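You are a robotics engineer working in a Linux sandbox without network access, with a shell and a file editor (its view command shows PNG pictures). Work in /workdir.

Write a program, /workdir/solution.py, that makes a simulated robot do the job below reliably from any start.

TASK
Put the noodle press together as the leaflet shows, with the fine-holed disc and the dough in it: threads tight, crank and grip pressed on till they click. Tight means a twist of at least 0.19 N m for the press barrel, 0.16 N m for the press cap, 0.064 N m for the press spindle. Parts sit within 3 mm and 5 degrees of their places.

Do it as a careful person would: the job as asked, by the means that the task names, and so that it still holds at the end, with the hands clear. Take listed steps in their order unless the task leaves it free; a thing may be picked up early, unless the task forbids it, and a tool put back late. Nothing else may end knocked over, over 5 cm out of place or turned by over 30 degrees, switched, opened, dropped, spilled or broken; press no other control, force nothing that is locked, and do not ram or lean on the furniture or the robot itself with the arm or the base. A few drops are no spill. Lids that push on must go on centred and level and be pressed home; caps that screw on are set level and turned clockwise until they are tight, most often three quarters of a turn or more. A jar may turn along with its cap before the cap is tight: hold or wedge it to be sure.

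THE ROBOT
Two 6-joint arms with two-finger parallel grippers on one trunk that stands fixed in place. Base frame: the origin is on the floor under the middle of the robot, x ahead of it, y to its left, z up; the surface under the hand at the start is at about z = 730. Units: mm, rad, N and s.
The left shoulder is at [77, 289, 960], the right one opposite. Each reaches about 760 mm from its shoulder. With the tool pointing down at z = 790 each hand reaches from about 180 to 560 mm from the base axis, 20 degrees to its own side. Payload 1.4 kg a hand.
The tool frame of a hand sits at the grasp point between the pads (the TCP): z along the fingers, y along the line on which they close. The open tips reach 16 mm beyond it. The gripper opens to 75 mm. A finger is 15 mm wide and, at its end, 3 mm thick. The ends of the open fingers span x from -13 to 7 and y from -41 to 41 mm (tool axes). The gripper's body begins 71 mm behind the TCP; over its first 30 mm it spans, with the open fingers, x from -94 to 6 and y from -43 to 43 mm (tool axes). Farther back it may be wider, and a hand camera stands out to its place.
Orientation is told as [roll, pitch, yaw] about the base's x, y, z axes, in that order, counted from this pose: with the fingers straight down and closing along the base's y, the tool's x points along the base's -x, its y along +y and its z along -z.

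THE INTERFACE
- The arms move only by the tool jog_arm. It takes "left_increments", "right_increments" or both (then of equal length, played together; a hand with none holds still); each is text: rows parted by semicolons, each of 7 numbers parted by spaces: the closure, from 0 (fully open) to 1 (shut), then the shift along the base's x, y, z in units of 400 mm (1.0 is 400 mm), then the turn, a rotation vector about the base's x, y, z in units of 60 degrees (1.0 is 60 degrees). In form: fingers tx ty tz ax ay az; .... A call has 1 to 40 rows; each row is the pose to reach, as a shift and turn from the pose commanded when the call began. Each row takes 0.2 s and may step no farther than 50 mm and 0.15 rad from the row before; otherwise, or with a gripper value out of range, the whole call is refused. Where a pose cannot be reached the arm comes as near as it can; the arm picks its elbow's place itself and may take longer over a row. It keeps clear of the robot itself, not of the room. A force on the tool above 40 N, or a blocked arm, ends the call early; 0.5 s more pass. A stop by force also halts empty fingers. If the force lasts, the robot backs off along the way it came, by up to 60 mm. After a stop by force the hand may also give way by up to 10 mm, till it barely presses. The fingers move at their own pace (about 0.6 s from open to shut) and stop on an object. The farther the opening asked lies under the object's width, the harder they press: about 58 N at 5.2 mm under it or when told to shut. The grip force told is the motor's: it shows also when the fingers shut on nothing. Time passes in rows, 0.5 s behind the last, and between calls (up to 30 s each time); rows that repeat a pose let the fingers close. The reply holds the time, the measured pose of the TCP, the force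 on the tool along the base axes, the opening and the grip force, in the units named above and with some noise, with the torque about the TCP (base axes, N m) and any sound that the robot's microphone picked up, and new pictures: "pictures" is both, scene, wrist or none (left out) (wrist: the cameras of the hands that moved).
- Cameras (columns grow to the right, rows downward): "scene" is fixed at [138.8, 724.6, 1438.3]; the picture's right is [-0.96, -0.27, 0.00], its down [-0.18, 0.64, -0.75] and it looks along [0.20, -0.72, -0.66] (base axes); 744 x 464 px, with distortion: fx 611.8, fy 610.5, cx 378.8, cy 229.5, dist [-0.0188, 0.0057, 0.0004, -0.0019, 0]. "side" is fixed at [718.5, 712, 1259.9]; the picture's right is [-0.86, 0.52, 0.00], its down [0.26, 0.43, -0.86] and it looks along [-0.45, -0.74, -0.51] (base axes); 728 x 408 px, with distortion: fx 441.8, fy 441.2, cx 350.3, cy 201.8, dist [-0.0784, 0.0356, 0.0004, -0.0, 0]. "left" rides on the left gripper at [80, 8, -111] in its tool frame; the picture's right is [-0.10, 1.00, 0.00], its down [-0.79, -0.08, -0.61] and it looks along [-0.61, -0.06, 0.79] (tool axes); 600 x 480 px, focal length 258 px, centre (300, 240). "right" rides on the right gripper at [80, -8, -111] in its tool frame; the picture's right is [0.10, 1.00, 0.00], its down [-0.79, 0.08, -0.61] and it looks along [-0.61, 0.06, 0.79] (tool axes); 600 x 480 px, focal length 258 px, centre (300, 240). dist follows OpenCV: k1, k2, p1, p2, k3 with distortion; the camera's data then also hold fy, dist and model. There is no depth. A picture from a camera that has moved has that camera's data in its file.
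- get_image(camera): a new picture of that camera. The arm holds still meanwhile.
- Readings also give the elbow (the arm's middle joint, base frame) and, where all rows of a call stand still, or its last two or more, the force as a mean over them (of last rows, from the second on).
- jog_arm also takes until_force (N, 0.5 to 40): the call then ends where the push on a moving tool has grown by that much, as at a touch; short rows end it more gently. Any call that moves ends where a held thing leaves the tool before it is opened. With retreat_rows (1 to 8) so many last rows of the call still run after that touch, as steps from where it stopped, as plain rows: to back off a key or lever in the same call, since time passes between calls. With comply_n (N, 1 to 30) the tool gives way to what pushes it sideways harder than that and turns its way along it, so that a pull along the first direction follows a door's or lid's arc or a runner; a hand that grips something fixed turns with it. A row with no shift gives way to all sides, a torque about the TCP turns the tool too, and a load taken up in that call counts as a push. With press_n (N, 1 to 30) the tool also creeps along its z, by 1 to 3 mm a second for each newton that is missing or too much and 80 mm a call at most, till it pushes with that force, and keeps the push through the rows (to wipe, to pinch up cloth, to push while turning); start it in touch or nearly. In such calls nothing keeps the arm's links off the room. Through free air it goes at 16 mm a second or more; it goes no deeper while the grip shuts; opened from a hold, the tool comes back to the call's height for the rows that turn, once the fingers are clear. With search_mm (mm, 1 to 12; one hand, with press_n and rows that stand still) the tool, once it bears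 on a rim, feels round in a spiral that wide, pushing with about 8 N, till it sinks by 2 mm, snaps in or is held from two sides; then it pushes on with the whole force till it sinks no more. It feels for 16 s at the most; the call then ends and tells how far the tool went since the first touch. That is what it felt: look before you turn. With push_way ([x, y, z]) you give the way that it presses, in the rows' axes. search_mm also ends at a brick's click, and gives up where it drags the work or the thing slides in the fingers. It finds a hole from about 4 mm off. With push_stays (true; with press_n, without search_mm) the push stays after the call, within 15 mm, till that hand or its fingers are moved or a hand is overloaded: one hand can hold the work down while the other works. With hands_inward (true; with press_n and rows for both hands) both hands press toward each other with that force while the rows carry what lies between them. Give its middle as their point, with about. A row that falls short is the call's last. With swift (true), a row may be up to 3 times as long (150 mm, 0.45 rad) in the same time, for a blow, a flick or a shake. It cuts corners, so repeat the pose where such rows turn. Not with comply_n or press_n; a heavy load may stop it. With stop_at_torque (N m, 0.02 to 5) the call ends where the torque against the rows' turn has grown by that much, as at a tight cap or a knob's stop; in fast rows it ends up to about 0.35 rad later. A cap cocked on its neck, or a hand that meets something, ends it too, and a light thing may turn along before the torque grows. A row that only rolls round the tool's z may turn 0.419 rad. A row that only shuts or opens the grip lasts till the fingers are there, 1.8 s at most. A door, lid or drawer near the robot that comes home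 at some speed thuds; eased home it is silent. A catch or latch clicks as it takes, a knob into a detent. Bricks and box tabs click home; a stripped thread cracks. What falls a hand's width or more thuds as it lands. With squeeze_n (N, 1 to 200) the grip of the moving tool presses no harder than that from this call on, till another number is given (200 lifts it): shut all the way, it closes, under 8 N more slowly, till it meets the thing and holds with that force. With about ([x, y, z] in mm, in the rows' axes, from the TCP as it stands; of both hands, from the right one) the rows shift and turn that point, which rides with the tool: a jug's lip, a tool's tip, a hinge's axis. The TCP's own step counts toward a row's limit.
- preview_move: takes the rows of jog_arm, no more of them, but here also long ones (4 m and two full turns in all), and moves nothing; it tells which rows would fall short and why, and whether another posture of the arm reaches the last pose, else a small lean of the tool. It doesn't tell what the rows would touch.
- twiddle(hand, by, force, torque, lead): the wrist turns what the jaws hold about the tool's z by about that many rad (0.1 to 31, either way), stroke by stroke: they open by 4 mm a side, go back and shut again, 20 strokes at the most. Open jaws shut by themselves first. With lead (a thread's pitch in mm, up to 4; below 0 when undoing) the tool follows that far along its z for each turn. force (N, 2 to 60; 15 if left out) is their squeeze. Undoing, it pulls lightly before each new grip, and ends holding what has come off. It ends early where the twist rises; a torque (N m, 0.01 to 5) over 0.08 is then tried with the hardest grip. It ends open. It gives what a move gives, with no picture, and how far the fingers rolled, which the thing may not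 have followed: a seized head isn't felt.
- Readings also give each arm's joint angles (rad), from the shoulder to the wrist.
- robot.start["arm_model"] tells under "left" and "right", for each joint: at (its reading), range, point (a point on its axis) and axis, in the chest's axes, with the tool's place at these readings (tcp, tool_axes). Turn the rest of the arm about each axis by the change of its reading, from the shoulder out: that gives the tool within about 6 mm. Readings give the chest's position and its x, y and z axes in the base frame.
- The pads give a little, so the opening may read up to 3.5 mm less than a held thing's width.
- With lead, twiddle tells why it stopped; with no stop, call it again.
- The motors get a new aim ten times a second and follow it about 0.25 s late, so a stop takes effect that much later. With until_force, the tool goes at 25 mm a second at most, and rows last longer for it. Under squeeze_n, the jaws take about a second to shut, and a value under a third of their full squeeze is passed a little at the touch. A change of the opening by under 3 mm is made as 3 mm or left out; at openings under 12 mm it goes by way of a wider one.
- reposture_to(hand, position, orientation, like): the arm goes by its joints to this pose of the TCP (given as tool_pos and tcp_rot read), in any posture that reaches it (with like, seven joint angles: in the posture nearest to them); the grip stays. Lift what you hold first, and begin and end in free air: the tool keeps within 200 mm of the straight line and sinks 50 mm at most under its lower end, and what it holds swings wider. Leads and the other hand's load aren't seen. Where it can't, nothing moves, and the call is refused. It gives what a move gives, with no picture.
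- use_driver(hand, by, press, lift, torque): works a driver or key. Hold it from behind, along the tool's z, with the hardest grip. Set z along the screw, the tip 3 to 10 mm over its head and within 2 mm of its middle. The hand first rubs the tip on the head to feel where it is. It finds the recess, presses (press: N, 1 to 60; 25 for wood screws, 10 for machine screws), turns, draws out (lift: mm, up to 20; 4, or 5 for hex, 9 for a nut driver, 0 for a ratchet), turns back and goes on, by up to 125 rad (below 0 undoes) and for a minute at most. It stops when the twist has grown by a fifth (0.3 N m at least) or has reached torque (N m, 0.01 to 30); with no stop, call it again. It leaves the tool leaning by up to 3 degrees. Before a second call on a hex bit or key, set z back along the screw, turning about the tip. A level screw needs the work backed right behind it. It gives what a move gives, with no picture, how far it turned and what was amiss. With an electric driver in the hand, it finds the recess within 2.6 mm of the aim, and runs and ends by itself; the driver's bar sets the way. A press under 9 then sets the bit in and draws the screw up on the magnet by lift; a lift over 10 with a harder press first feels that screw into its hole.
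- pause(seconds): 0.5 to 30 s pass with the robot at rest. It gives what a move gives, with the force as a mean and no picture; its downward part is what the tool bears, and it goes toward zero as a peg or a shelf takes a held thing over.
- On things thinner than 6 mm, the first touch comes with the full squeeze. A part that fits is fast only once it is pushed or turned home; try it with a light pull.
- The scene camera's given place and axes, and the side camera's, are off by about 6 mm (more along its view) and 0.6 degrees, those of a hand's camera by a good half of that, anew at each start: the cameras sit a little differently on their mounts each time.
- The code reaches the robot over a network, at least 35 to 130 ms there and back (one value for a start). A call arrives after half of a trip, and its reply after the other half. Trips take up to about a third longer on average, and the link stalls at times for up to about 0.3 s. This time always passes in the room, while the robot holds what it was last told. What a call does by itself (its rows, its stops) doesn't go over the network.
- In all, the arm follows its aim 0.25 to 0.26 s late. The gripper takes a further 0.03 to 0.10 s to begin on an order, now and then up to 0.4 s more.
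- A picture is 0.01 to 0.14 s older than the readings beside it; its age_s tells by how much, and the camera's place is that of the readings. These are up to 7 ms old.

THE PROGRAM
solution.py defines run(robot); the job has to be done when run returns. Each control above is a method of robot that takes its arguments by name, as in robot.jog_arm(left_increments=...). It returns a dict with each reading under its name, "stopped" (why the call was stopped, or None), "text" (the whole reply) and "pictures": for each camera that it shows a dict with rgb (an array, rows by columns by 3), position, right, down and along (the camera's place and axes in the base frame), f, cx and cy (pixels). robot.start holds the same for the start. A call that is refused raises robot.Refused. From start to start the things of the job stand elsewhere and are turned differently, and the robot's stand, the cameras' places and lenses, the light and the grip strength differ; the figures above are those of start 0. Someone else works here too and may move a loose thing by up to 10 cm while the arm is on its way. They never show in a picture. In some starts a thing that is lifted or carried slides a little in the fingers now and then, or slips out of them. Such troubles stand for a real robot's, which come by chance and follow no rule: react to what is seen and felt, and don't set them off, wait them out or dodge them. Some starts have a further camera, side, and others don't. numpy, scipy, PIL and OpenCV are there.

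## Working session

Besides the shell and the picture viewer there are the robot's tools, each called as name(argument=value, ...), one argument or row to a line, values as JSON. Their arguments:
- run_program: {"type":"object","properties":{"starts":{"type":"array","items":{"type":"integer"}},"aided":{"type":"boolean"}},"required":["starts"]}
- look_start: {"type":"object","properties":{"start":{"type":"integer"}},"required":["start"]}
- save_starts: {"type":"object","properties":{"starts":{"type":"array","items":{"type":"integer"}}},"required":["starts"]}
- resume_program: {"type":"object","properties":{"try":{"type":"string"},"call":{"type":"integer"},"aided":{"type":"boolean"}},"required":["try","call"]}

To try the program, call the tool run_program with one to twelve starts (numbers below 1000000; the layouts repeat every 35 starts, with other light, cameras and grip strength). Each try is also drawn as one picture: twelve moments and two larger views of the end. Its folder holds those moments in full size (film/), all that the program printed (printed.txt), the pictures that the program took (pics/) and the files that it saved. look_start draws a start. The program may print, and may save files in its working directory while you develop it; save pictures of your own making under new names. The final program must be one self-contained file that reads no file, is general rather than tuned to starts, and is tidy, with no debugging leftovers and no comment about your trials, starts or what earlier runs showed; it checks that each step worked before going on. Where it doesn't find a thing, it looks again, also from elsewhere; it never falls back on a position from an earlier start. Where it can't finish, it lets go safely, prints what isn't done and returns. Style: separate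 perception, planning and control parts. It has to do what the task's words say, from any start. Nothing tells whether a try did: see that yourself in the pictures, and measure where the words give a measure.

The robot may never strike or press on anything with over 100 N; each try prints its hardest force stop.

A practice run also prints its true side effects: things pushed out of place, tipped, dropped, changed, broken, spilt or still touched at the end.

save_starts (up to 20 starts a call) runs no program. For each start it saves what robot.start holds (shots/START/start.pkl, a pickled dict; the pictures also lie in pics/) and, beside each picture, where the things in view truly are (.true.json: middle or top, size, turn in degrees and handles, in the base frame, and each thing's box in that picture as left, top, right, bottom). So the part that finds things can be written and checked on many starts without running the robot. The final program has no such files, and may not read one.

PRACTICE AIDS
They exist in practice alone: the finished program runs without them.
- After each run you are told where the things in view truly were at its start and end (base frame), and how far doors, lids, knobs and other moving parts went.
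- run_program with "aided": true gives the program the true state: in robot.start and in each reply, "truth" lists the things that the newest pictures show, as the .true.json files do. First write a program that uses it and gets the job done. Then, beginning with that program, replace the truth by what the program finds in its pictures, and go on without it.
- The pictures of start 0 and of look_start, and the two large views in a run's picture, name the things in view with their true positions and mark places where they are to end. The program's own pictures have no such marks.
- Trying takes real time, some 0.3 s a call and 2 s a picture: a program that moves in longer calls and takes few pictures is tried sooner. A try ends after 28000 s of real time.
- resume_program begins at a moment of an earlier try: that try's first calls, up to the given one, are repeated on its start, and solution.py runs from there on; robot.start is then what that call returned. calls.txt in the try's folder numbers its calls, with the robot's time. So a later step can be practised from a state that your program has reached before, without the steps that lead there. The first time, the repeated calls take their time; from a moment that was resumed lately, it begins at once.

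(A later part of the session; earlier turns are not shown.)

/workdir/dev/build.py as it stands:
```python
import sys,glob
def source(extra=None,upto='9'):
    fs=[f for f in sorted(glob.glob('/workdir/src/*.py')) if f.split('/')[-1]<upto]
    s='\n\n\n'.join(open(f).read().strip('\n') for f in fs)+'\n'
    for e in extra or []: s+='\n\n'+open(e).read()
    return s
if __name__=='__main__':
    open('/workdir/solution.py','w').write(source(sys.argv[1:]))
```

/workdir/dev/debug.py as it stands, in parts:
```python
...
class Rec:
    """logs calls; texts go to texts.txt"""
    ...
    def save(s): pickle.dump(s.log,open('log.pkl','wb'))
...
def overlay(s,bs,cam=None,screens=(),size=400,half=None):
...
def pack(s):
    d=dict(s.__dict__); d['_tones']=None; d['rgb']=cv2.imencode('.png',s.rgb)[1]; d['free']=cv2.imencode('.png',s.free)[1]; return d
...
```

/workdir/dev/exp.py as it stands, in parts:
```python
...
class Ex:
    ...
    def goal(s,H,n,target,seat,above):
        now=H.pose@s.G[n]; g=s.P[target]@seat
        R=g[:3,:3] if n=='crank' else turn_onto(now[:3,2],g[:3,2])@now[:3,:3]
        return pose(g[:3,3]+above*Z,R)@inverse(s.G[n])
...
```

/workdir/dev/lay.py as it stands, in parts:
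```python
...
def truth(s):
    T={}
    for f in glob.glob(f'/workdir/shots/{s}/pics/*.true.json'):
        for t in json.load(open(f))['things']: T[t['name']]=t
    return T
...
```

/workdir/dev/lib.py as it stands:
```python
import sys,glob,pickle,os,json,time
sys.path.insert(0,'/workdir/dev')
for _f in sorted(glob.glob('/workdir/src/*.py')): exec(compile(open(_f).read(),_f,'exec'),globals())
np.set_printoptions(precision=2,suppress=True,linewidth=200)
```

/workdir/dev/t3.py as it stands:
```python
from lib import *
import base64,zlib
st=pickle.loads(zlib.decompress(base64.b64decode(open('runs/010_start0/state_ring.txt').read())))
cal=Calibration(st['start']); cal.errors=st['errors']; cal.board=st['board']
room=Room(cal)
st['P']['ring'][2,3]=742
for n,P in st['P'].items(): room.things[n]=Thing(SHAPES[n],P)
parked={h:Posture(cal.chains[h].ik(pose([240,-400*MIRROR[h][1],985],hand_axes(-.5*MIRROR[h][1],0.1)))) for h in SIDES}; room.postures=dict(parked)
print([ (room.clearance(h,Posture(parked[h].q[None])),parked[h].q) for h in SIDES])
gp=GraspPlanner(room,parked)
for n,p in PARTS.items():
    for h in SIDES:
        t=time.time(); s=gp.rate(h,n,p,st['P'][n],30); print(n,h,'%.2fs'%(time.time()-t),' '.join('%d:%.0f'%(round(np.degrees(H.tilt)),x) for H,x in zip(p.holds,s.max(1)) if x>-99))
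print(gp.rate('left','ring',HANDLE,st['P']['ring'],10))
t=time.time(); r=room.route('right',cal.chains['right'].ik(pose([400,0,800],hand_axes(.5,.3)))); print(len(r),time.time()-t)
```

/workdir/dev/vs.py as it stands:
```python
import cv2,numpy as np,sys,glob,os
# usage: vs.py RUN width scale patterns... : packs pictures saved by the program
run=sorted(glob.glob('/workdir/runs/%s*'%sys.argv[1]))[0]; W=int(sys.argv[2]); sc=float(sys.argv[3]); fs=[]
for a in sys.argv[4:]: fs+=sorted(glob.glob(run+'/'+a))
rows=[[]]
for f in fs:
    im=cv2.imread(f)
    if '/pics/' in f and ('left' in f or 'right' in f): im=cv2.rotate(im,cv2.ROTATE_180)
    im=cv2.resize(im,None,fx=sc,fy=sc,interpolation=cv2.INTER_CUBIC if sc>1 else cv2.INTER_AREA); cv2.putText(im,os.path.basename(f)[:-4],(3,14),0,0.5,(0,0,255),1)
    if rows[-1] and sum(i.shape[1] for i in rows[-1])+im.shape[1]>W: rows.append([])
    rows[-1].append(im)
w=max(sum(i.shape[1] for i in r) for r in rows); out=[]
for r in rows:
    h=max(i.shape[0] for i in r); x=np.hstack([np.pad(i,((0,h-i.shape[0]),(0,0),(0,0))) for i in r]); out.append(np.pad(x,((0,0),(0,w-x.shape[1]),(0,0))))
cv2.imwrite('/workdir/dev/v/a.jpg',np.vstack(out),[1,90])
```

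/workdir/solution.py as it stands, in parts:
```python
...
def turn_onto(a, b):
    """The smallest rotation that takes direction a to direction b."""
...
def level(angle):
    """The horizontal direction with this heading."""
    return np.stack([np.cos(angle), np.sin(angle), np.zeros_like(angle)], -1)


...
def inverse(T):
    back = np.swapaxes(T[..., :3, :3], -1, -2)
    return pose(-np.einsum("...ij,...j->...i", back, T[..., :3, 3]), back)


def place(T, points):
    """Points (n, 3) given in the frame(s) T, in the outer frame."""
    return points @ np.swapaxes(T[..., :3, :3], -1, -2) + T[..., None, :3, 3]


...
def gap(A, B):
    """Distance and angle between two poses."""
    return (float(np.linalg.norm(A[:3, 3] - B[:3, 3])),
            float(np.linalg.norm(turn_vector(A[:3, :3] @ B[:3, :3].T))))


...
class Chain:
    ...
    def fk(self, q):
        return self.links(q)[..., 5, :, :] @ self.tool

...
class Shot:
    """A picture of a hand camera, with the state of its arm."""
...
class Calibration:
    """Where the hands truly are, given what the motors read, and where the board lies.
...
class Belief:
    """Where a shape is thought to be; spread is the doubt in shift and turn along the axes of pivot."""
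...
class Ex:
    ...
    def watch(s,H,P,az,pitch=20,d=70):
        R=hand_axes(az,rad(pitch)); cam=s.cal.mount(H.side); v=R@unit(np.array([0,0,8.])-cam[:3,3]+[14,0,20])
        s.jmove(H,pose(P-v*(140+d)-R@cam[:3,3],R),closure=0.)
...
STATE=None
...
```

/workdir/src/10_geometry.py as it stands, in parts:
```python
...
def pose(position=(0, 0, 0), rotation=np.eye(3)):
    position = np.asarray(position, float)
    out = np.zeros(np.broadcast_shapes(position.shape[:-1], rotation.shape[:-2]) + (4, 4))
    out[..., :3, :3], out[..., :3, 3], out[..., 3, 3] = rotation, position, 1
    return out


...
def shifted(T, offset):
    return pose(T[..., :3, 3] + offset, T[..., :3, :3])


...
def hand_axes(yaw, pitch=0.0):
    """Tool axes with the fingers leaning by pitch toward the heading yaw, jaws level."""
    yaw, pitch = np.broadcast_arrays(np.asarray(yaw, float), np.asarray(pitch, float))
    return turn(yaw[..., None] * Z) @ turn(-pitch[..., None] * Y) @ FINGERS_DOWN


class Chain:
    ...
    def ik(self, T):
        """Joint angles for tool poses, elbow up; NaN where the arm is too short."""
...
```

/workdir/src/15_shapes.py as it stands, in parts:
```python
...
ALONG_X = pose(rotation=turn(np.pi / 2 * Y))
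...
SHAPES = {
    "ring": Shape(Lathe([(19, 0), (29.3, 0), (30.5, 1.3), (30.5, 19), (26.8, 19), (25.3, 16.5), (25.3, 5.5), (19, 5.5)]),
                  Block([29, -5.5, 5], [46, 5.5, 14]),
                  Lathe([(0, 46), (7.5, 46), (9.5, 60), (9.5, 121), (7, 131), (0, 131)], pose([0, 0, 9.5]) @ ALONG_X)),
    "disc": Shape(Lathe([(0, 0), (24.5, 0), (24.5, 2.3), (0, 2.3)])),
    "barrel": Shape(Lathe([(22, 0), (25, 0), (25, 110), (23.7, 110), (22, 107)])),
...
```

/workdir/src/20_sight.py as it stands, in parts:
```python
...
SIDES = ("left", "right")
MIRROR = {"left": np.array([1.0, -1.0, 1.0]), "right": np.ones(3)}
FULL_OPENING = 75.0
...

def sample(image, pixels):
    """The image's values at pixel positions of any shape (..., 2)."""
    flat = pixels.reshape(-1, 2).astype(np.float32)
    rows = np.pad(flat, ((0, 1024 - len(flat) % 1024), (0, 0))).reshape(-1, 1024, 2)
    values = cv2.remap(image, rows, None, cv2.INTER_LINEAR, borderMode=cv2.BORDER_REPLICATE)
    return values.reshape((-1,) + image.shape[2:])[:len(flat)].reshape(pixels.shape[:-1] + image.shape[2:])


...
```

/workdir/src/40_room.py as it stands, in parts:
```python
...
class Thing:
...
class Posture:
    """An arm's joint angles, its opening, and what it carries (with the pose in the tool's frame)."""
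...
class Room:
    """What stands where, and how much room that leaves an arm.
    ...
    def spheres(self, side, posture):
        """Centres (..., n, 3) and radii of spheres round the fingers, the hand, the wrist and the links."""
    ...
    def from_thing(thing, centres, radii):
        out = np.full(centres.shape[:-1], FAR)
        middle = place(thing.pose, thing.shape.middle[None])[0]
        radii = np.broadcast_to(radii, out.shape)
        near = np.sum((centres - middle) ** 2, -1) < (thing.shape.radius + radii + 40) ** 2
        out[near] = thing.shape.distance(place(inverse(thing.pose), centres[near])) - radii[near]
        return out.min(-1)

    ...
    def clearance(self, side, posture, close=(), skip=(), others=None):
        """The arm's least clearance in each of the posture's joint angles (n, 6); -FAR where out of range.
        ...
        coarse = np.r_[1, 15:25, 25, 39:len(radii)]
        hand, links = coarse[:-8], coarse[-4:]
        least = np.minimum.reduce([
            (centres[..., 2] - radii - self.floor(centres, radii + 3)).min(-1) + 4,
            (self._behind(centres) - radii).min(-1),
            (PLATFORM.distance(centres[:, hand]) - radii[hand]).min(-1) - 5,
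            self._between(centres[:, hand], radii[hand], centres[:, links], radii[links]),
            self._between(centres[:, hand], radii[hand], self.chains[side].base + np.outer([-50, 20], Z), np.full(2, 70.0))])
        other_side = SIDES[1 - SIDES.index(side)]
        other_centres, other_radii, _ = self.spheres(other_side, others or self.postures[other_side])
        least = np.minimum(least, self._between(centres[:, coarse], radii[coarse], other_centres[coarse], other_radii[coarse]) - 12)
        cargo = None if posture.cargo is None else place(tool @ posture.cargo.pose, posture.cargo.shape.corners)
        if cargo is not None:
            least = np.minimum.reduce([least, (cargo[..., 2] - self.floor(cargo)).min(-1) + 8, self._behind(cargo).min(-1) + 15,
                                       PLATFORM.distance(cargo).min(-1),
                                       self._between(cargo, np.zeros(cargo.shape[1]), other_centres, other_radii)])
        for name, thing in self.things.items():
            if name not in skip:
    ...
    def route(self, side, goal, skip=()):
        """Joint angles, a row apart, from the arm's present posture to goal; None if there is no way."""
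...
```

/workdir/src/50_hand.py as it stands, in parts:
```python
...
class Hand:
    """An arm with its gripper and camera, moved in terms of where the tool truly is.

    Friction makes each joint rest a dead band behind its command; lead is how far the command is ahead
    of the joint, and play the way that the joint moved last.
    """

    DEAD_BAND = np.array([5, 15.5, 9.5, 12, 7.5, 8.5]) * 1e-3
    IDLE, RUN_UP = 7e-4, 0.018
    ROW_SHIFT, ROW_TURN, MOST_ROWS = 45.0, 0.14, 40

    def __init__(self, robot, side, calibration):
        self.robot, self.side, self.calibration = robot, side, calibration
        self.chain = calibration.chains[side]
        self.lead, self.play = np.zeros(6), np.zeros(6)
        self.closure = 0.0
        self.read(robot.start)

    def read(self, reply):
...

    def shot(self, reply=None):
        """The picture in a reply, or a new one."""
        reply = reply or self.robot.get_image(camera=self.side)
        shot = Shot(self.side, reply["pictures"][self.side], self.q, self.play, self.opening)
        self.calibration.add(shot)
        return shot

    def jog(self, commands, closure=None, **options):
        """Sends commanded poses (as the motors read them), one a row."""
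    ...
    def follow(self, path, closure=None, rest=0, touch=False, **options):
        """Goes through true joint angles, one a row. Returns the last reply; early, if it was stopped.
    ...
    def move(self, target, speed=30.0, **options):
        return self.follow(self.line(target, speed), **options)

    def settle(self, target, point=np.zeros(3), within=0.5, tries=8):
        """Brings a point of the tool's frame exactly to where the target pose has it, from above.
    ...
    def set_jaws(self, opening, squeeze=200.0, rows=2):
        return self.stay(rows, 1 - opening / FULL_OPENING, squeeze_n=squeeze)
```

```bash
cd /workdir && cat > src/42_grasps.py <<'E'
# =============================================================================
# Planning: grasps and transfers
# =============================================================================

@dataclass
class Hold:
    """A way to hold a part: across width at a height on its axis, depth beyond the TCP, leaning by tilt."""

    width: float
    height: float
    depth: float
    tilt: float
    merit: float = 0.0
    frame: np.ndarray = field(default_factory=lambda: np.eye(4))

    @property
    def jaws(self):
        """The opening to come with."""
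        return min(FULL_OPENING, self.width + 16)

    def grasps(self, spins):
        """The tool's poses in the part's frame, from these sides."""
        axes = hand_axes(spins, self.tilt)
        return self.frame @ pose(self.height * Z - self.depth * axes[..., 2], axes)


def holds(width, height, depth, tilts, best=0.0, merit=0.0, frame=np.eye(4)):
    """Holds at several tilts (degrees); the nearer to the best tilt, the better."""
    return [Hold(width, height, depth, np.radians(tilt), merit - abs(tilt - best) / 12, frame) for tilt in tilts]


def low_holds(width, foot, tilts, best=0.0, merit=0.0):
    """Holds with the fingertips' lowest corner at the height foot."""
    out = holds(width, foot, 10, tilts, best, merit)
    for hold in out:
        hold.height += 6 * np.cos(hold.tilt) + max(7 * np.sin(hold.tilt), -10 * np.sin(hold.tilt))
    return out


@dataclass
class Part:
    """How a part is handled: its holds, the squeeze, and the sides from which it can be taken."""

    holds: list
    squeeze: float
    spins: np.ndarray = field(default_factory=lambda: np.radians(np.arange(0, 360, 15)))
    round: bool = True
    rolls: bool = False


HANDLE_FRAME = pose([0, 0, 9.5]) @ ALONG_X
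STEEP = (-100, -85, -70, -55, -45, -35, -20, 0, 20, 35, 45, 55, 70, 85, 100, 115, 130)
GENTLE = (-30, -15, 0, 10, 20, 30, 40, 48)
PARTS = {
    "ring": Part(low_holds(61, 3, GENTLE, 10), 200, round=False),
    "disc": Part(holds(49, 1.1, 11, (-10, 0, 10, 20, 30, 37), 0), 18),
    "barrel": Part(holds(51, 78, 0, STEEP, 30) + holds(50, 95, 3, STEEP[:-3], 20, -1), 200, rolls=True),
    "dough": Part(holds(41, 70, 6, STEEP[2:-3], 10) + holds(41, 45, 2, STEEP + (145,), 40, -15), 4.5, rolls=True),
    "piston": Part(low_holds(16, 13.5, GENTLE) + low_holds(42.6, 2, GENTLE, merit=-15), 30),
    "cap": Part(low_holds(57.5, 2.5, GENTLE) + low_holds(23.6, 17, GENTLE, merit=-3), 200),
    "spindle": Part(holds(21.2, 103, 3, GENTLE + (60,)), 200),
    "crank": Part(low_holds(19, -0.5, (-40, -30, -20, -10, 0, 10, 20, 30, 40), 10), 200, np.array([0, np.pi]), round=False),
    "grip": Part(holds(21, 19, 10, STEEP, 30), 200, rolls=True),
}
HANDLE = Part(holds(19, 100, 11.5, (-105, -90, -75, -65, -55, -48, 55, 65, 75, 90, 105, 115, 125), -55, 0, HANDLE_FRAME), 200,
              np.radians([0, 180]), round=False)


@dataclass
class Transfer:
    """One hand takes a part at grasp (the tool in the part's frame) and lets it go with the tool at release."""

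    side: str
    hold: Hold
    grasp: np.ndarray
    goal: np.ndarray
    release: np.ndarray
    score: float


def withdrawn(tools, distance):
    return tools @ pose([0, 0, -distance])


class GraspPlanner:
    """Chooses hands, holds and sides by trying them all against the room."""

    STAND_OFF = 45.0

    def __init__(self, room):
        self.room = room
        self.parked = {side: Posture(room.chains[side].ik(pose([240, -400, 985] * MIRROR[side], hand_axes(-0.5 * MIRROR[side][1], 0.1))))
                       for side in SIDES}

    def rate(self, side, name, part, where, rise, close=(), others=None):
        """Scores (holds, spins) for handling a part at a pose where it comes or goes rise mm upright.

        The score is -inf where there is no room.
        """
        room, chain = self.room, self.room.chains[side]
        others = others or self.parked[other_side(side)]
        thing = Thing(SHAPES[name], where)
        scores = np.full((len(part.holds), len(part.spins)), -np.inf)
        for row, hold in zip(scores, part.holds):
            tools = where @ hold.grasps(part.spins)
            q = chain.ik(np.stack([tools, shifted(tools, rise * Z), withdrawn(tools, 20), withdrawn(tools, self.STAND_OFF)]))
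            joint_room = chain.room(q).min(0)
            able = np.flatnonzero((joint_room > room.JOINT_ROOM + 0.04) & (np.ptp(q, axis=0).max(-1) < 0.9))
            if not len(able):
                continue
            q = q[:, able]
            own = room.from_thing(thing, *room.spheres(side, Posture(q[0], hold.width + 3))[:2])
            clear = room.clearance(side, Posture(q.reshape(-1, 6), hold.jaws), close, (name,), others)
            clear = clear.reshape(4, -1) + np.array([0, -3, -2, -6])[:, None]
            score = (hold.merit + 0.15 * np.minimum(clear, 20).sum(0) + 15 * np.minimum(joint_room[able], 0.35)
                     - 1.5 * np.abs(q[0, :, 4] - np.pi / 2) - 0.5 * np.abs(q[0, :, 5]))
            row[able] = np.where((clear.min(0) >= room.TIGHT) & (own > -0.5), score, -np.inf)
        return scores

    @staticmethod
    def pair(side, part, taken, given, goal):
        """The best transfer, from the scores for taking a part and for giving it up at goal."""
        if part.round:
            total = taken.max(1) + given.max(1)
            i = total.argmax()
            first, second, score = taken[i].argmax(), given[i].argmax(), total[i]
        else:
            i, first = np.unravel_index((taken + given).argmax(), taken.shape)
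            second, score = first, (taken + given)[i, first]
        grasps = part.holds[i].grasps(part.spins)
        return Transfer(side, part.holds[i], grasps[first], goal, goal @ grasps[second], score)
E
python3 - <<'E'
p='/workdir/src/40_room.py'; s=open(p).read()
s=s.replace('''        other_side = SIDES[1 - SIDES.index(side)]
        other_centres, other_radii, _ = self.spheres(other_side, others or self.postures[other_side])''','''        other_centres, other_radii, _ = self.spheres(other_side(side), others or self.postures[other_side(side)])''')
open(p,'w').write(s)
p='/workdir/src/20_sight.py'; s=open(p).read()
s=s.replace('''def sample(image''','''def other_side(side):
    return SIDES[1 - SIDES.index(side)]


def sample(image''')
open(p,'w').write(s)
E
sed -i 's/GraspPlanner(room,parked)/GraspPlanner(room)/' dev/t3.py; python3 dev/t3.py
```

```text
[(array([34.84]), array([-0.51, -0.18,  1.95,  1.27,  1.57, -0.01])), (array([34.92]), array([-0.51, -0.18,  1.95,  1.26,  1.57, -0.01]))]
ring left 0.02s -30:8 -15:8 20:15 30:14 40:12 48:11
ring right 0.04s -30:11 -15:13 0:14 10:15 20:14 30:13 40:12 48:11
disc left 0.03s -10:15 0:16 10:14 20:13 30:12 37:11
disc right 0.02s -10:12 0:12 10:15 20:14 30:13 37:12
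barrel left 0.05s -100:3 -85:3 100:7 115:8 130:6 -100:3 -85:2
barrel right 0.06s -100:5 -85:7 -70:3 -100:5 -85:7 -70:5
dough left 0.08s -70:3 -55:10 -45:11 -35:12 -20:14 0:16 20:16 35:15 45:14 55:13 70:9 -55:-10 -45:-7 -35:-5 -20:-4 0:-1 20:1 35:2 45:2 55:1
dough right 0.04s 55:13 70:10 55:1
piston left 0.07s -30:13 -15:15 0:17 10:16 20:15 30:14 40:13 48:12 -30:-3 -15:-2 0:0 10:-1 20:-1 30:-3 40:-4 48:-5
piston right 0.02s 40:14 48:13 40:-3 48:-4
cap left 0.07s -15:10 0:12 48:1
cap right 0.08s -30:10 -15:12 0:12
spindle left 0.01s 
spindle right 0.04s -30:13 -15:15 0:17 10:16 20:15 30:15 40:14 48:13 60:11
crank left 0.00s 
crank right 0.02s -40:11 -30:12 -20:13 -10:14 0:15 10:15 20:14 30:13 40:9
grip left 0.02s 100:9 115:8 130:7
grip right 0.04s -100:4 -85:5 -70:5 -55:3 70:9 85:10 100:9 115:7 130:4
[[ -inf  -inf]
 [ -inf 10.24]
 [ -inf 12.34]
 [ -inf 12.8 ]
 [ -inf 13.3 ]
 [ -inf 12.36]
 [ -inf  -inf]
 [ -inf  -inf]
 [ -inf  -inf]
 [ -inf  -inf]
 [ -inf  -inf]
 [ -inf  -inf]
 [ -inf  -inf]]
19 0.005082130432128906
```

```bash
cd /workdir && python3 - <<'E'
p='/workdir/src/50_hand.py'; s=open(p).read()
s=s.replace('''        self.closure = 0.0
        self.read''','''        self.closure, self.cargo = 0.0, None
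        self.read''')
s=s.replace('''    def shot(self, reply=None):
        """The picture in a reply, or a new one."""
        reply = reply or self.robot.get_image(camera=self.side)
        shot = Shot(self.side, reply["pictures"][self.side], self.q, self.play, self.opening)
''','''    @property
    def posture(self):
        return Posture(self.joints, self.opening, self.cargo)

    def shot(self):
        picture = self.robot.get_image(camera=self.side)["pictures"][self.side]
        shot = Shot(self.side, picture, self.q, self.play, self.opening)
''')
s=s.replace('''    IDLE, RUN_UP''','''    STIFFNESS = np.array([75, 75, 75, 20, 20, 20.0])
    IDLE, RUN_UP''')
s+='''
    def push(self, force, point, rows=4, **options):
        """Lets the arm bear on what it touches with a force at a point, by commanding the joints' give."""
        torques = self.chain.torques(self.joints, force, point)
        lead = torques / self.STIFFNESS + np.clip(torques / 0.3, -1, 1) * self.DEAD_BAND
        command = self.q + lead
        shares = np.r_[np.arange(1, rows + 1) / rows, 1, 1][:, None]
        reply = self.jog(self.chain.fk(self.q + self.lead + shares * (lead - self.lead)), **options)
        self.lead = np.zeros(6) if reply["stopped"] else command - self.q
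        return reply

    def relax(self):
        """Commands the joints to where they are, so that the arm bears on nothing."""
        reply = self.jog(self.chain.fk(self.q + np.array([[0.5], [0.0]]) * self.lead))
        self.lead = np.zeros(6)
        return reply
'''
open(p,'w').write(s)
E
cat > src/60_mover.py <<'E'
# =============================================================================
# Control: taking parts up, carrying them and setting them down
# =============================================================================

class Trouble(Exception):
    """Something did not go as planned."""


def standing_belief(thing, shift=8.0, spin=0.15, tilt=0.008):
    """A belief about a thing that rests on something level."""
    middle = place(thing.pose, thing.shape.middle[None])[0]
    return Belief(thing.shape, thing.pose, [shift, shift, 1.5, tilt, tilt, spin], pose(middle))


def held_belief(hand, slide=2.0):
    """A belief about what the hand holds: centred by the jaws, free to slide and swing between them."""
    return Belief(hand.cargo.shape, hand.pose @ hand.cargo.pose, [slide, 1.5, slide, 0.015, 0.025 * slide, 0.015],
                  hand.pose @ pose([0, 0, 8]))


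class Mover:
    """Moves the hands through the room, and parts with them."""

    def __init__(self, robot, calibration, room, planner):
        self.room, self.planner = room, planner
        self.hands = {side: Hand(robot, side, calibration) for side in SIDES}

    @staticmethod
    def check(reply):
        if reply["stopped"] or "out of reach" in reply["text"]:
            raise Trouble("the arm was stopped: %s" % (reply["stopped"] or "out of reach"))

    def travel(self, hand, tool, opening=None, skip=()):
        """Takes the hand to a pose on a free way; an empty hand takes the opening meanwhile."""
        self.room.postures = {side: each.posture for side, each in self.hands.items()}
        if opening is not None:
            self.room.postures[hand.side].opening = max(opening, hand.opening)
        path = self.room.route(hand.side, hand.chain.ik(tool), skip)
        if path is None:
            raise Trouble("there is no free way for the %s hand" % hand.side)
        self.check(hand.follow(path, None if opening is None else 1 - opening / FULL_OPENING))

    def park(self, hand):
        tool = hand.chain.fk(self.planner.parked[hand.side].q)
        if gap(hand.pose, tool)[0] > 20:
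            self.travel(hand, tool)

    def grip(self, hand, name, part, hold, grasp):
        """Closes the hand on a part, after a last look at it. Returns the pose that it was seen at."""
        thing = self.room.things[name]
        self.travel(hand, withdrawn(thing.pose @ grasp, self.planner.STAND_OFF), hold.jaws)
        belief = standing_belief(thing, tilt=0.02 if part.rolls else 0.008)
        fit_shapes([belief], [hand.shot()], (10, 5, 2))
        if belief.match < 0.5:
            raise Trouble("the %s is not where it was" % name)
        tool = belief.pose @ grasp
        self.check(hand.move(withdrawn(tool, 22), 15))
        self.check(hand.move(tool, 6))
        hand.set_jaws(0, part.squeeze, 6)
        if abs(hand.opening + 1.2 - hold.width) > 3.2:
            raise Trouble("the jaws closed to %.0f mm on the %s" % (hand.opening, name))
        return belief.pose

    def pick(self, name, transfer, rise=30.0):
        hand = self.hands[transfer.side]
        seen = self.grip(hand, name, PARTS[name], transfer.hold, transfer.grasp)
        hand.cargo = Thing(self.room.things.pop(name).shape, inverse(hand.pose) @ seen)
        self.check(hand.move(shifted(hand.pose, rise * Z), 8))
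        self.look_in_hand(hand)
        return hand

    def look_in_hand(self, hand):
        belief = held_belief(hand, 3.0)
        fit_shapes([belief], [hand.shot()], (8, 4, 2))
        hand.cargo.pose = inverse(hand.pose) @ belief.pose

    def let_go(self, hand, name, hold, where):
        """Opens the hand and draws it away from the part, which is then taken to be at where."""
        hand.set_jaws(hold.jaws)
        hand.cargo = None
        self.room.things[name] = Thing(SHAPES[name], where)
        self.check(hand.move(withdrawn(hand.pose, self.planner.STAND_OFF), 10))

    def set_down(self, hand, name, transfer):
        tool = transfer.release @ inverse(hand.cargo.pose @ transfer.grasp)
        self.travel(hand, shifted(tool, 30 * Z))
        self.check(hand.move(shifted(tool, -2 * Z), 5, touch=True))
        self.let_go(hand, name, transfer.hold, transfer.goal)
E
cat > dev/w.py <<'E'
# harness: W(robot) with mark/resume
NAMES={'ring':'press ring','disc':'fine-holed disc','barrel':'press barrel','dough':'dough roll','piston':'press piston','cap':'press cap','spindle':'press spindle','crank':'press crank','grip':'wooden crank grip'}
SURVEY=[(300,130,960,10,0),(260,260,990,-50,10),(250,420,960,60,5),(380,380,940,10,20),(430,180,930,-20,15),(380,20,930,35,10),(260,30,940,-75,0),(300,200,960,-95,-10),(250,330,970,0,0)]
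rad=np.radians
def at(P,p): return place(P,np.array([p],float))[0]
_fit=fit_shapes; FITS=[]; REC=[None]
def shape_name(sh): return next((k for k,v in SHAPES.items() if v is sh),'x')
def fit_shapes(bs,shots,reaches=(7,3,2),screens=(),shakes=None):
    cams=_fit(bs,shots,reaches,screens,shakes); n=REC[0].n; label='_'.join(shape_name(b.shape) for b in bs)
    cv2.imwrite('v%03d_%s.jpg'%(n,label),np.hstack([overlay(x,bs,c,screens) for x,c in zip(shots,cams)]))
    FITS.append((n,label,[pack(x) for x in shots],cams,[b.pose for b in bs]))
    for b in bs: print('  fit',n,shape_name(b.shape),'step',b.step[:3],np.degrees(b.step[3:]),'m %.2f s %.2f'%(b.match,b.seen),'d',b.doubt[:3])
    return cams
class W:
    def __init__(s,robot,state):
        s.r=REC[0]=Rec(robot); st=pickle.loads(zlib.decompress(base64.b64decode(state)))
        s.start=st['start']; s.cal=Calibration(s.start); s.cal.errors=st['errors']; s.cal.board=st['board']; s.r.n=st.get('n',75); s.x=st.get('x',{})
        s.room=Room(s.cal); s.gp=GraspPlanner(s.room); s.m=Mover(s.r,s.cal,s.room,s.gp); s.H=s.m.hands; s.L,s.R=s.H['left'],s.H['right']
        for n,P in st['P'].items():
            if n=='ring': P[2,3]=742
            s.room.things[n]=Thing(SHAPES[n.split('#')[0]],P)
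        if 'block' not in st['P']:
            s.room.things['block']=Thing(SHAPES['block'],st['P']['spindle'])
            for k,dy in((1,-85),(2,85)): s.room.things['disc#%d'%k]=Thing(SHAPES['disc'],shifted(st['P']['disc'],[0,dy,0]))
        for h in SIDES:
            s.H[h].lead,s.H[h].play,s.H[h].closure=st['H'][h][:3]
            if len(st['H'][h])>3 and st['H'][h][3]: s.H[h].cargo=Thing(SHAPES[st['H'][h][3][0]],st['H'][h][3][1])
    def mark(s,name):
        st=dict(n=s.r.n,x=s.x,start=s.start,errors=s.cal.errors,board=s.cal.board,P={n:t.pose for n,t in s.room.things.items()},H={h:(H.lead,H.play,H.closure,H.cargo and (shape_name(H.cargo.shape),H.cargo.pose)) for h,H in s.H.items()})
        open('state_%s.txt'%name,'w').write(base64.b64encode(zlib.compress(pickle.dumps(st))).decode()); print('MARK',name,'call',s.r.n)
    def tr(s,*ns):
        for n in ns: t=s.r.truth.get(NAMES[n]); print('  truth',n,t and (t['centre'],t['yaw'],t['tilt'],t['foot_top_z']))
    def st(s,H,tag=''): print('  st',s.r.n,tag,H.side,'pos',H.pose[:3,3],'F',H.force,'T',H.torque,'w',H.opening,'gf',H.reply[H.side+'_gripper_force'],H.reply['stopped'],s.extra(H.reply))
    def extra(s,r): return [l for l in r['text'].split('\n') if not any(l.startswith(k) for k in('t:','left_','right_','chest','left joints','right joints','stops so'))]
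    def P(s,n): return s.room.things[n].pose
    def plan(s,side,n,goal,rise=30,close=(),only=None,others=None):
        p=PARTS[n]; a=s.gp.rate(side,n,p,s.P(n),30,('block',),others); b=s.gp.rate(side,n,p,goal,rise,close,others)
        if only: a[[not only(h) for h in p.holds]]=-np.inf
        t=s.gp.pair(side,p,a,b,goal); print('  plan',n,side,'tilt',np.degrees(t.hold.tilt).round(),'w',t.hold.width,'h %.1f'%t.hold.height,'score %.1f'%t.score); assert t.score>-99; return t
    def goal(s,H,seat):
        now=H.pose@H.cargo.pose
        return pose(seat[:3,3],turn_onto(now[:3,2],seat[:3,2])@now[:3,:3])@inverse(H.cargo.pose)
    def align(s,H,target,z,rounds=3,watch=None,within=.5):
        for k in range(rounds):
            shots=[H.shot()]+([watch.shot()] if watch else [])
            a=held_belief(H); b=standing_belief(s.room.things[target],5 if k==0 else 2); fit_shapes([a,b],shots,(8,4,2),shakes=[0,2][:len(shots)])
            H.cargo.pose=inverse(H.pose)@a.pose; s.room.things[target].pose=b.pose
            rel=inverse(b.pose)@a.pose; off=a.pose[:3,3]-at(b.pose,[0,0,z]); print('  off',off,'tilt',np.degrees(a.pose[:2,2]))
            if k and np.hypot(*off[:2])<within or k==rounds-1: break
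            n0=s.r.n; print('  miss',H.settle(s.goal(H,b.pose@pose([0,0,z])),H.cargo.pose[:3,3]),s.r.n-n0)
    def done(s): s.r.save(); pickle.dump(FITS,open('fits.pkl','wb'))
def run(robot):
    w=W(robot,STATE)
    try: script(w)
    finally: w.done()
E
cat > dev/go.sh <<'E'
#!/bin/bash
# go.sh RUN MARK script : builds solution.py resuming from the mark
cd /workdir; d=$(ls -d runs/$1_* | head -1); echo "STATE='$(cat $d/state_$2.txt)'" > /tmp/state.py
python3 dev/build.py dev/debug.py dev/w.py /tmp/state.py $3; python3 -m py_compile solution.py; echo $d; grep "MARK $2 " $d/printed.txt
E
chmod +x dev/go.sh
cat > dev/x5.py <<'E'
def script(w):
    L,R,m=w.L,w.R,w.m
    m.park(R)
    ring=w.P('ring'); t=w.plan('left','disc',ring@pose([0,0,26]),25,('ring',))
    m.pick('disc',t); w.st(L)
    m.travel(L,shifted(t.release,[0,0,25])); L.move(shifted(t.release,[0,0,6]),8)
    w.align(L,'ring',31); w.tr('disc','ring'); w.mark('discover')
    L.move(shifted(L.pose,[0,0,-5]),30); w.align(L,'ring',26,1); w.tr('disc','ring'); w.st(L)
    m.let_go(L,'disc',t.hold,w.P('ring')@pose([0,0,5.5])); L.shot(); w.tr('disc','ring'); w.mark('disc')
    for side in SIDES:
        try: w.plan(side,'barrel',w.P('ring')@pose([0,0,10]),25,('ring','disc'))
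        except AssertionError: pass
E
dev/go.sh 010 ring dev/x5.py
```

```text
runs/010_start0
MARK ring call 75
```

resume_program(
  try="010_start0",
  call=75,
  aided=true,
)

```text
start 0: the program ran to its end; ended at 193 s after 34 calls; force stops 1, the hardest at 40 N; side effects: none; picture: runs/011_start0/film.png
truly, at the start (base frame, mm): fine-holed disc middle [279.0, 185.0, 753.0], turned -90.0 degrees; dough roll middle [495.0, 226.0, 783.0], turned -161.0 degrees; press piston middle [384.0, 268.0, 754.0], turned 86.0 degrees; press barrel middle [290.0, 0.0, 767.0], turned 54.0 degrees; press cap middle [209.0, -92.0, 757.0], turned 25.0 degrees; press spindle middle [459.0, -360.0, 801.0], turned -90.0 degrees; press crank middle [349.0, -365.0, 764.0], turned -90.0 degrees; wooden crank grip middle [472.0, -31.0, 753.0], turned 129.0 degrees; star disc middle [279.0, 100.0, 753.0], turned -90.0 degrees; blue parts board middle [369.0, -70.0, 753.0], turned -90.0 degrees; press ring middle [409.0, -40.0, 751.0], turned -90.0 degrees; ribbon disc middle [279.0, 270.0, 753.0], turned -90.0 degrees; noodle press leaflet middle [701.0, 155.0, 863.0], turned -88.0 degrees
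truly, at the end (base frame, mm): fine-holed disc middle [363.0, -173.0, 747.0], turned -93.0 degrees; dough roll middle [495.0, 226.0, 783.0], turned -161.0 degrees; press piston middle [384.0, 268.0, 754.0], turned 86.0 degrees; press barrel middle [312.0, -12.0, 767.0], turned -29.0 degrees; press cap middle [209.0, -92.0, 757.0], turned 25.0 degrees; press spindle middle [459.0, -360.0, 801.0], turned -90.0 degrees; press crank middle [349.0, -365.0, 764.0], turned -90.0 degrees; wooden crank grip middle [472.0, -31.0, 753.0], turned 129.0 degrees; press ring middle [362.0, -124.0, 751.0], turned -89.0 degrees; blue parts board middle [369.0, -70.0, 753.0], turned -90.0 degrees; star disc middle [279.0, 100.0, 753.0], turned -90.0 degrees; ribbon disc middle [279.0, 270.0, 753.0], turned -90.0 degrees
  plan disc left tilt 20.0 w 49 h 1.1 score 27.0
  fit 78 disc step [ 4.4  -3.44  0.82] [0.05 0.14 3.15] m 0.92 s 1.00 d [0.38 0.7  0.78]
  fit 83 disc step [-0.35 -0.32  1.07] [ 0.42  0.17 -0.15] m 0.84 s 0.64 d [1.07 0.31 1.74]
  st 83  left pos [271.62 183.24 795.99] F [-0.1  0.1 -2.7] T [-0.05 -0.03 -0.02] w 47.6 gf 17.3 None []
  fit 86 disc step [ 0.48  0.1  -0.29] [ 0.2  -0.11 -0.07] m 0.95 s 0.64 d [0.8  0.28 1.35]
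  fit 86 ring step [-0.43  0.42 -2.44] [ 0.01 -0.07 -1.14] m 0.54 s 0.60 d [0.27 0.35 0.56]
  off [ 2.25 -1.05  2.18] tilt [0.46 0.5 ]
  miss [-0.2  -0.75  0.87] 8
  fit 95 disc step [ 0.21  0.   -0.32] [ 0.08  0.11 -0.03] m 0.93 s 0.64 d [0.81 0.28 1.35]
  fit 95 ring step [-0.86  5.22  2.75] [0.05 0.4  0.98] m 0.77 s 0.59 d [0.26 0.28 0.46]
  off [-0.52 -5.68 -1.62] tilt [0.33 0.15]
  miss [-0.38 -0.    0.59] 8
  fit 104 disc step [ 0.09 -0.03 -0.16] [ 0.04  0.1  -0.02] m 0.93 s 0.64 d [0.82 0.28 1.36]
  fit 104 ring step [-0.71  0.61  1.  ] [-0.03  0.14  0.06] m 0.78 s 0.56 d [0.26 0.31 0.49]
  off [ 0.12 -0.51 -0.32] tilt [0.73 0.09]
  truth disc ([362.0, -172.0, 776.0], -93.0, 1, [774.0, 777.0])
  truth ring ([363.0, -124.0, 751.0], -89.0, 0, [742.0, 761.0])
MARK discover call 104
  fit 106 disc step [ 0.11  0.01 -0.13] [-0.01 -0.09  0.  ] m 0.93 s 0.64 d [0.82 0.28 1.35]
  fit 106 ring step [0.01 0.4  0.25] [-0.17  0.05 -0.  ] m 0.80 s 0.48 d [0.28 0.35 0.49]
  off [-0.64  0.64 -2.74] tilt [ 0.56 -0.34]
  truth disc ([361.0, -171.0, 769.0], -93.0, 1, [767.0, 770.0])
  truth ring ([363.0, -124.0, 751.0], -89.0, 0, [742.0, 761.0])
  st 106  left pos [ 348.27 -171.44  778.35] F [-1.3  4.3  2.4] T [-0.08  0.08 -0.1 ] w 47.6 gf 16.5 None []
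  truth disc ([363.0, -173.0, 747.0], -93.0, 0, [746.0, 748.0])
  truth ring ([362.0, -124.0, 751.0], -89.0, 0, [742.0, 761.0])
MARK disc call 109
  plan barrel left tilt -100.0 w 51 h 78.0 score -inf
  plan barrel right tilt -70.0 w 50 h 95.0 score 9.7
```

```bash
cd /workdir && python3 dev/vs.py 011 1600 1 'v0*' 'v1*' && head -5 runs/011_start0/calls.txt && tail -3 runs/011_start0/calls.txt
```

```text
1 2.2 s jog_arm
2 4.0 s jog_arm
3 7.1 s jog_arm
4 12.3 s jog_arm
5 15.3 s jog_arm
107 190.9 s jog_arm
108 192.5 s jog_arm
109 192.5 s get_image
```

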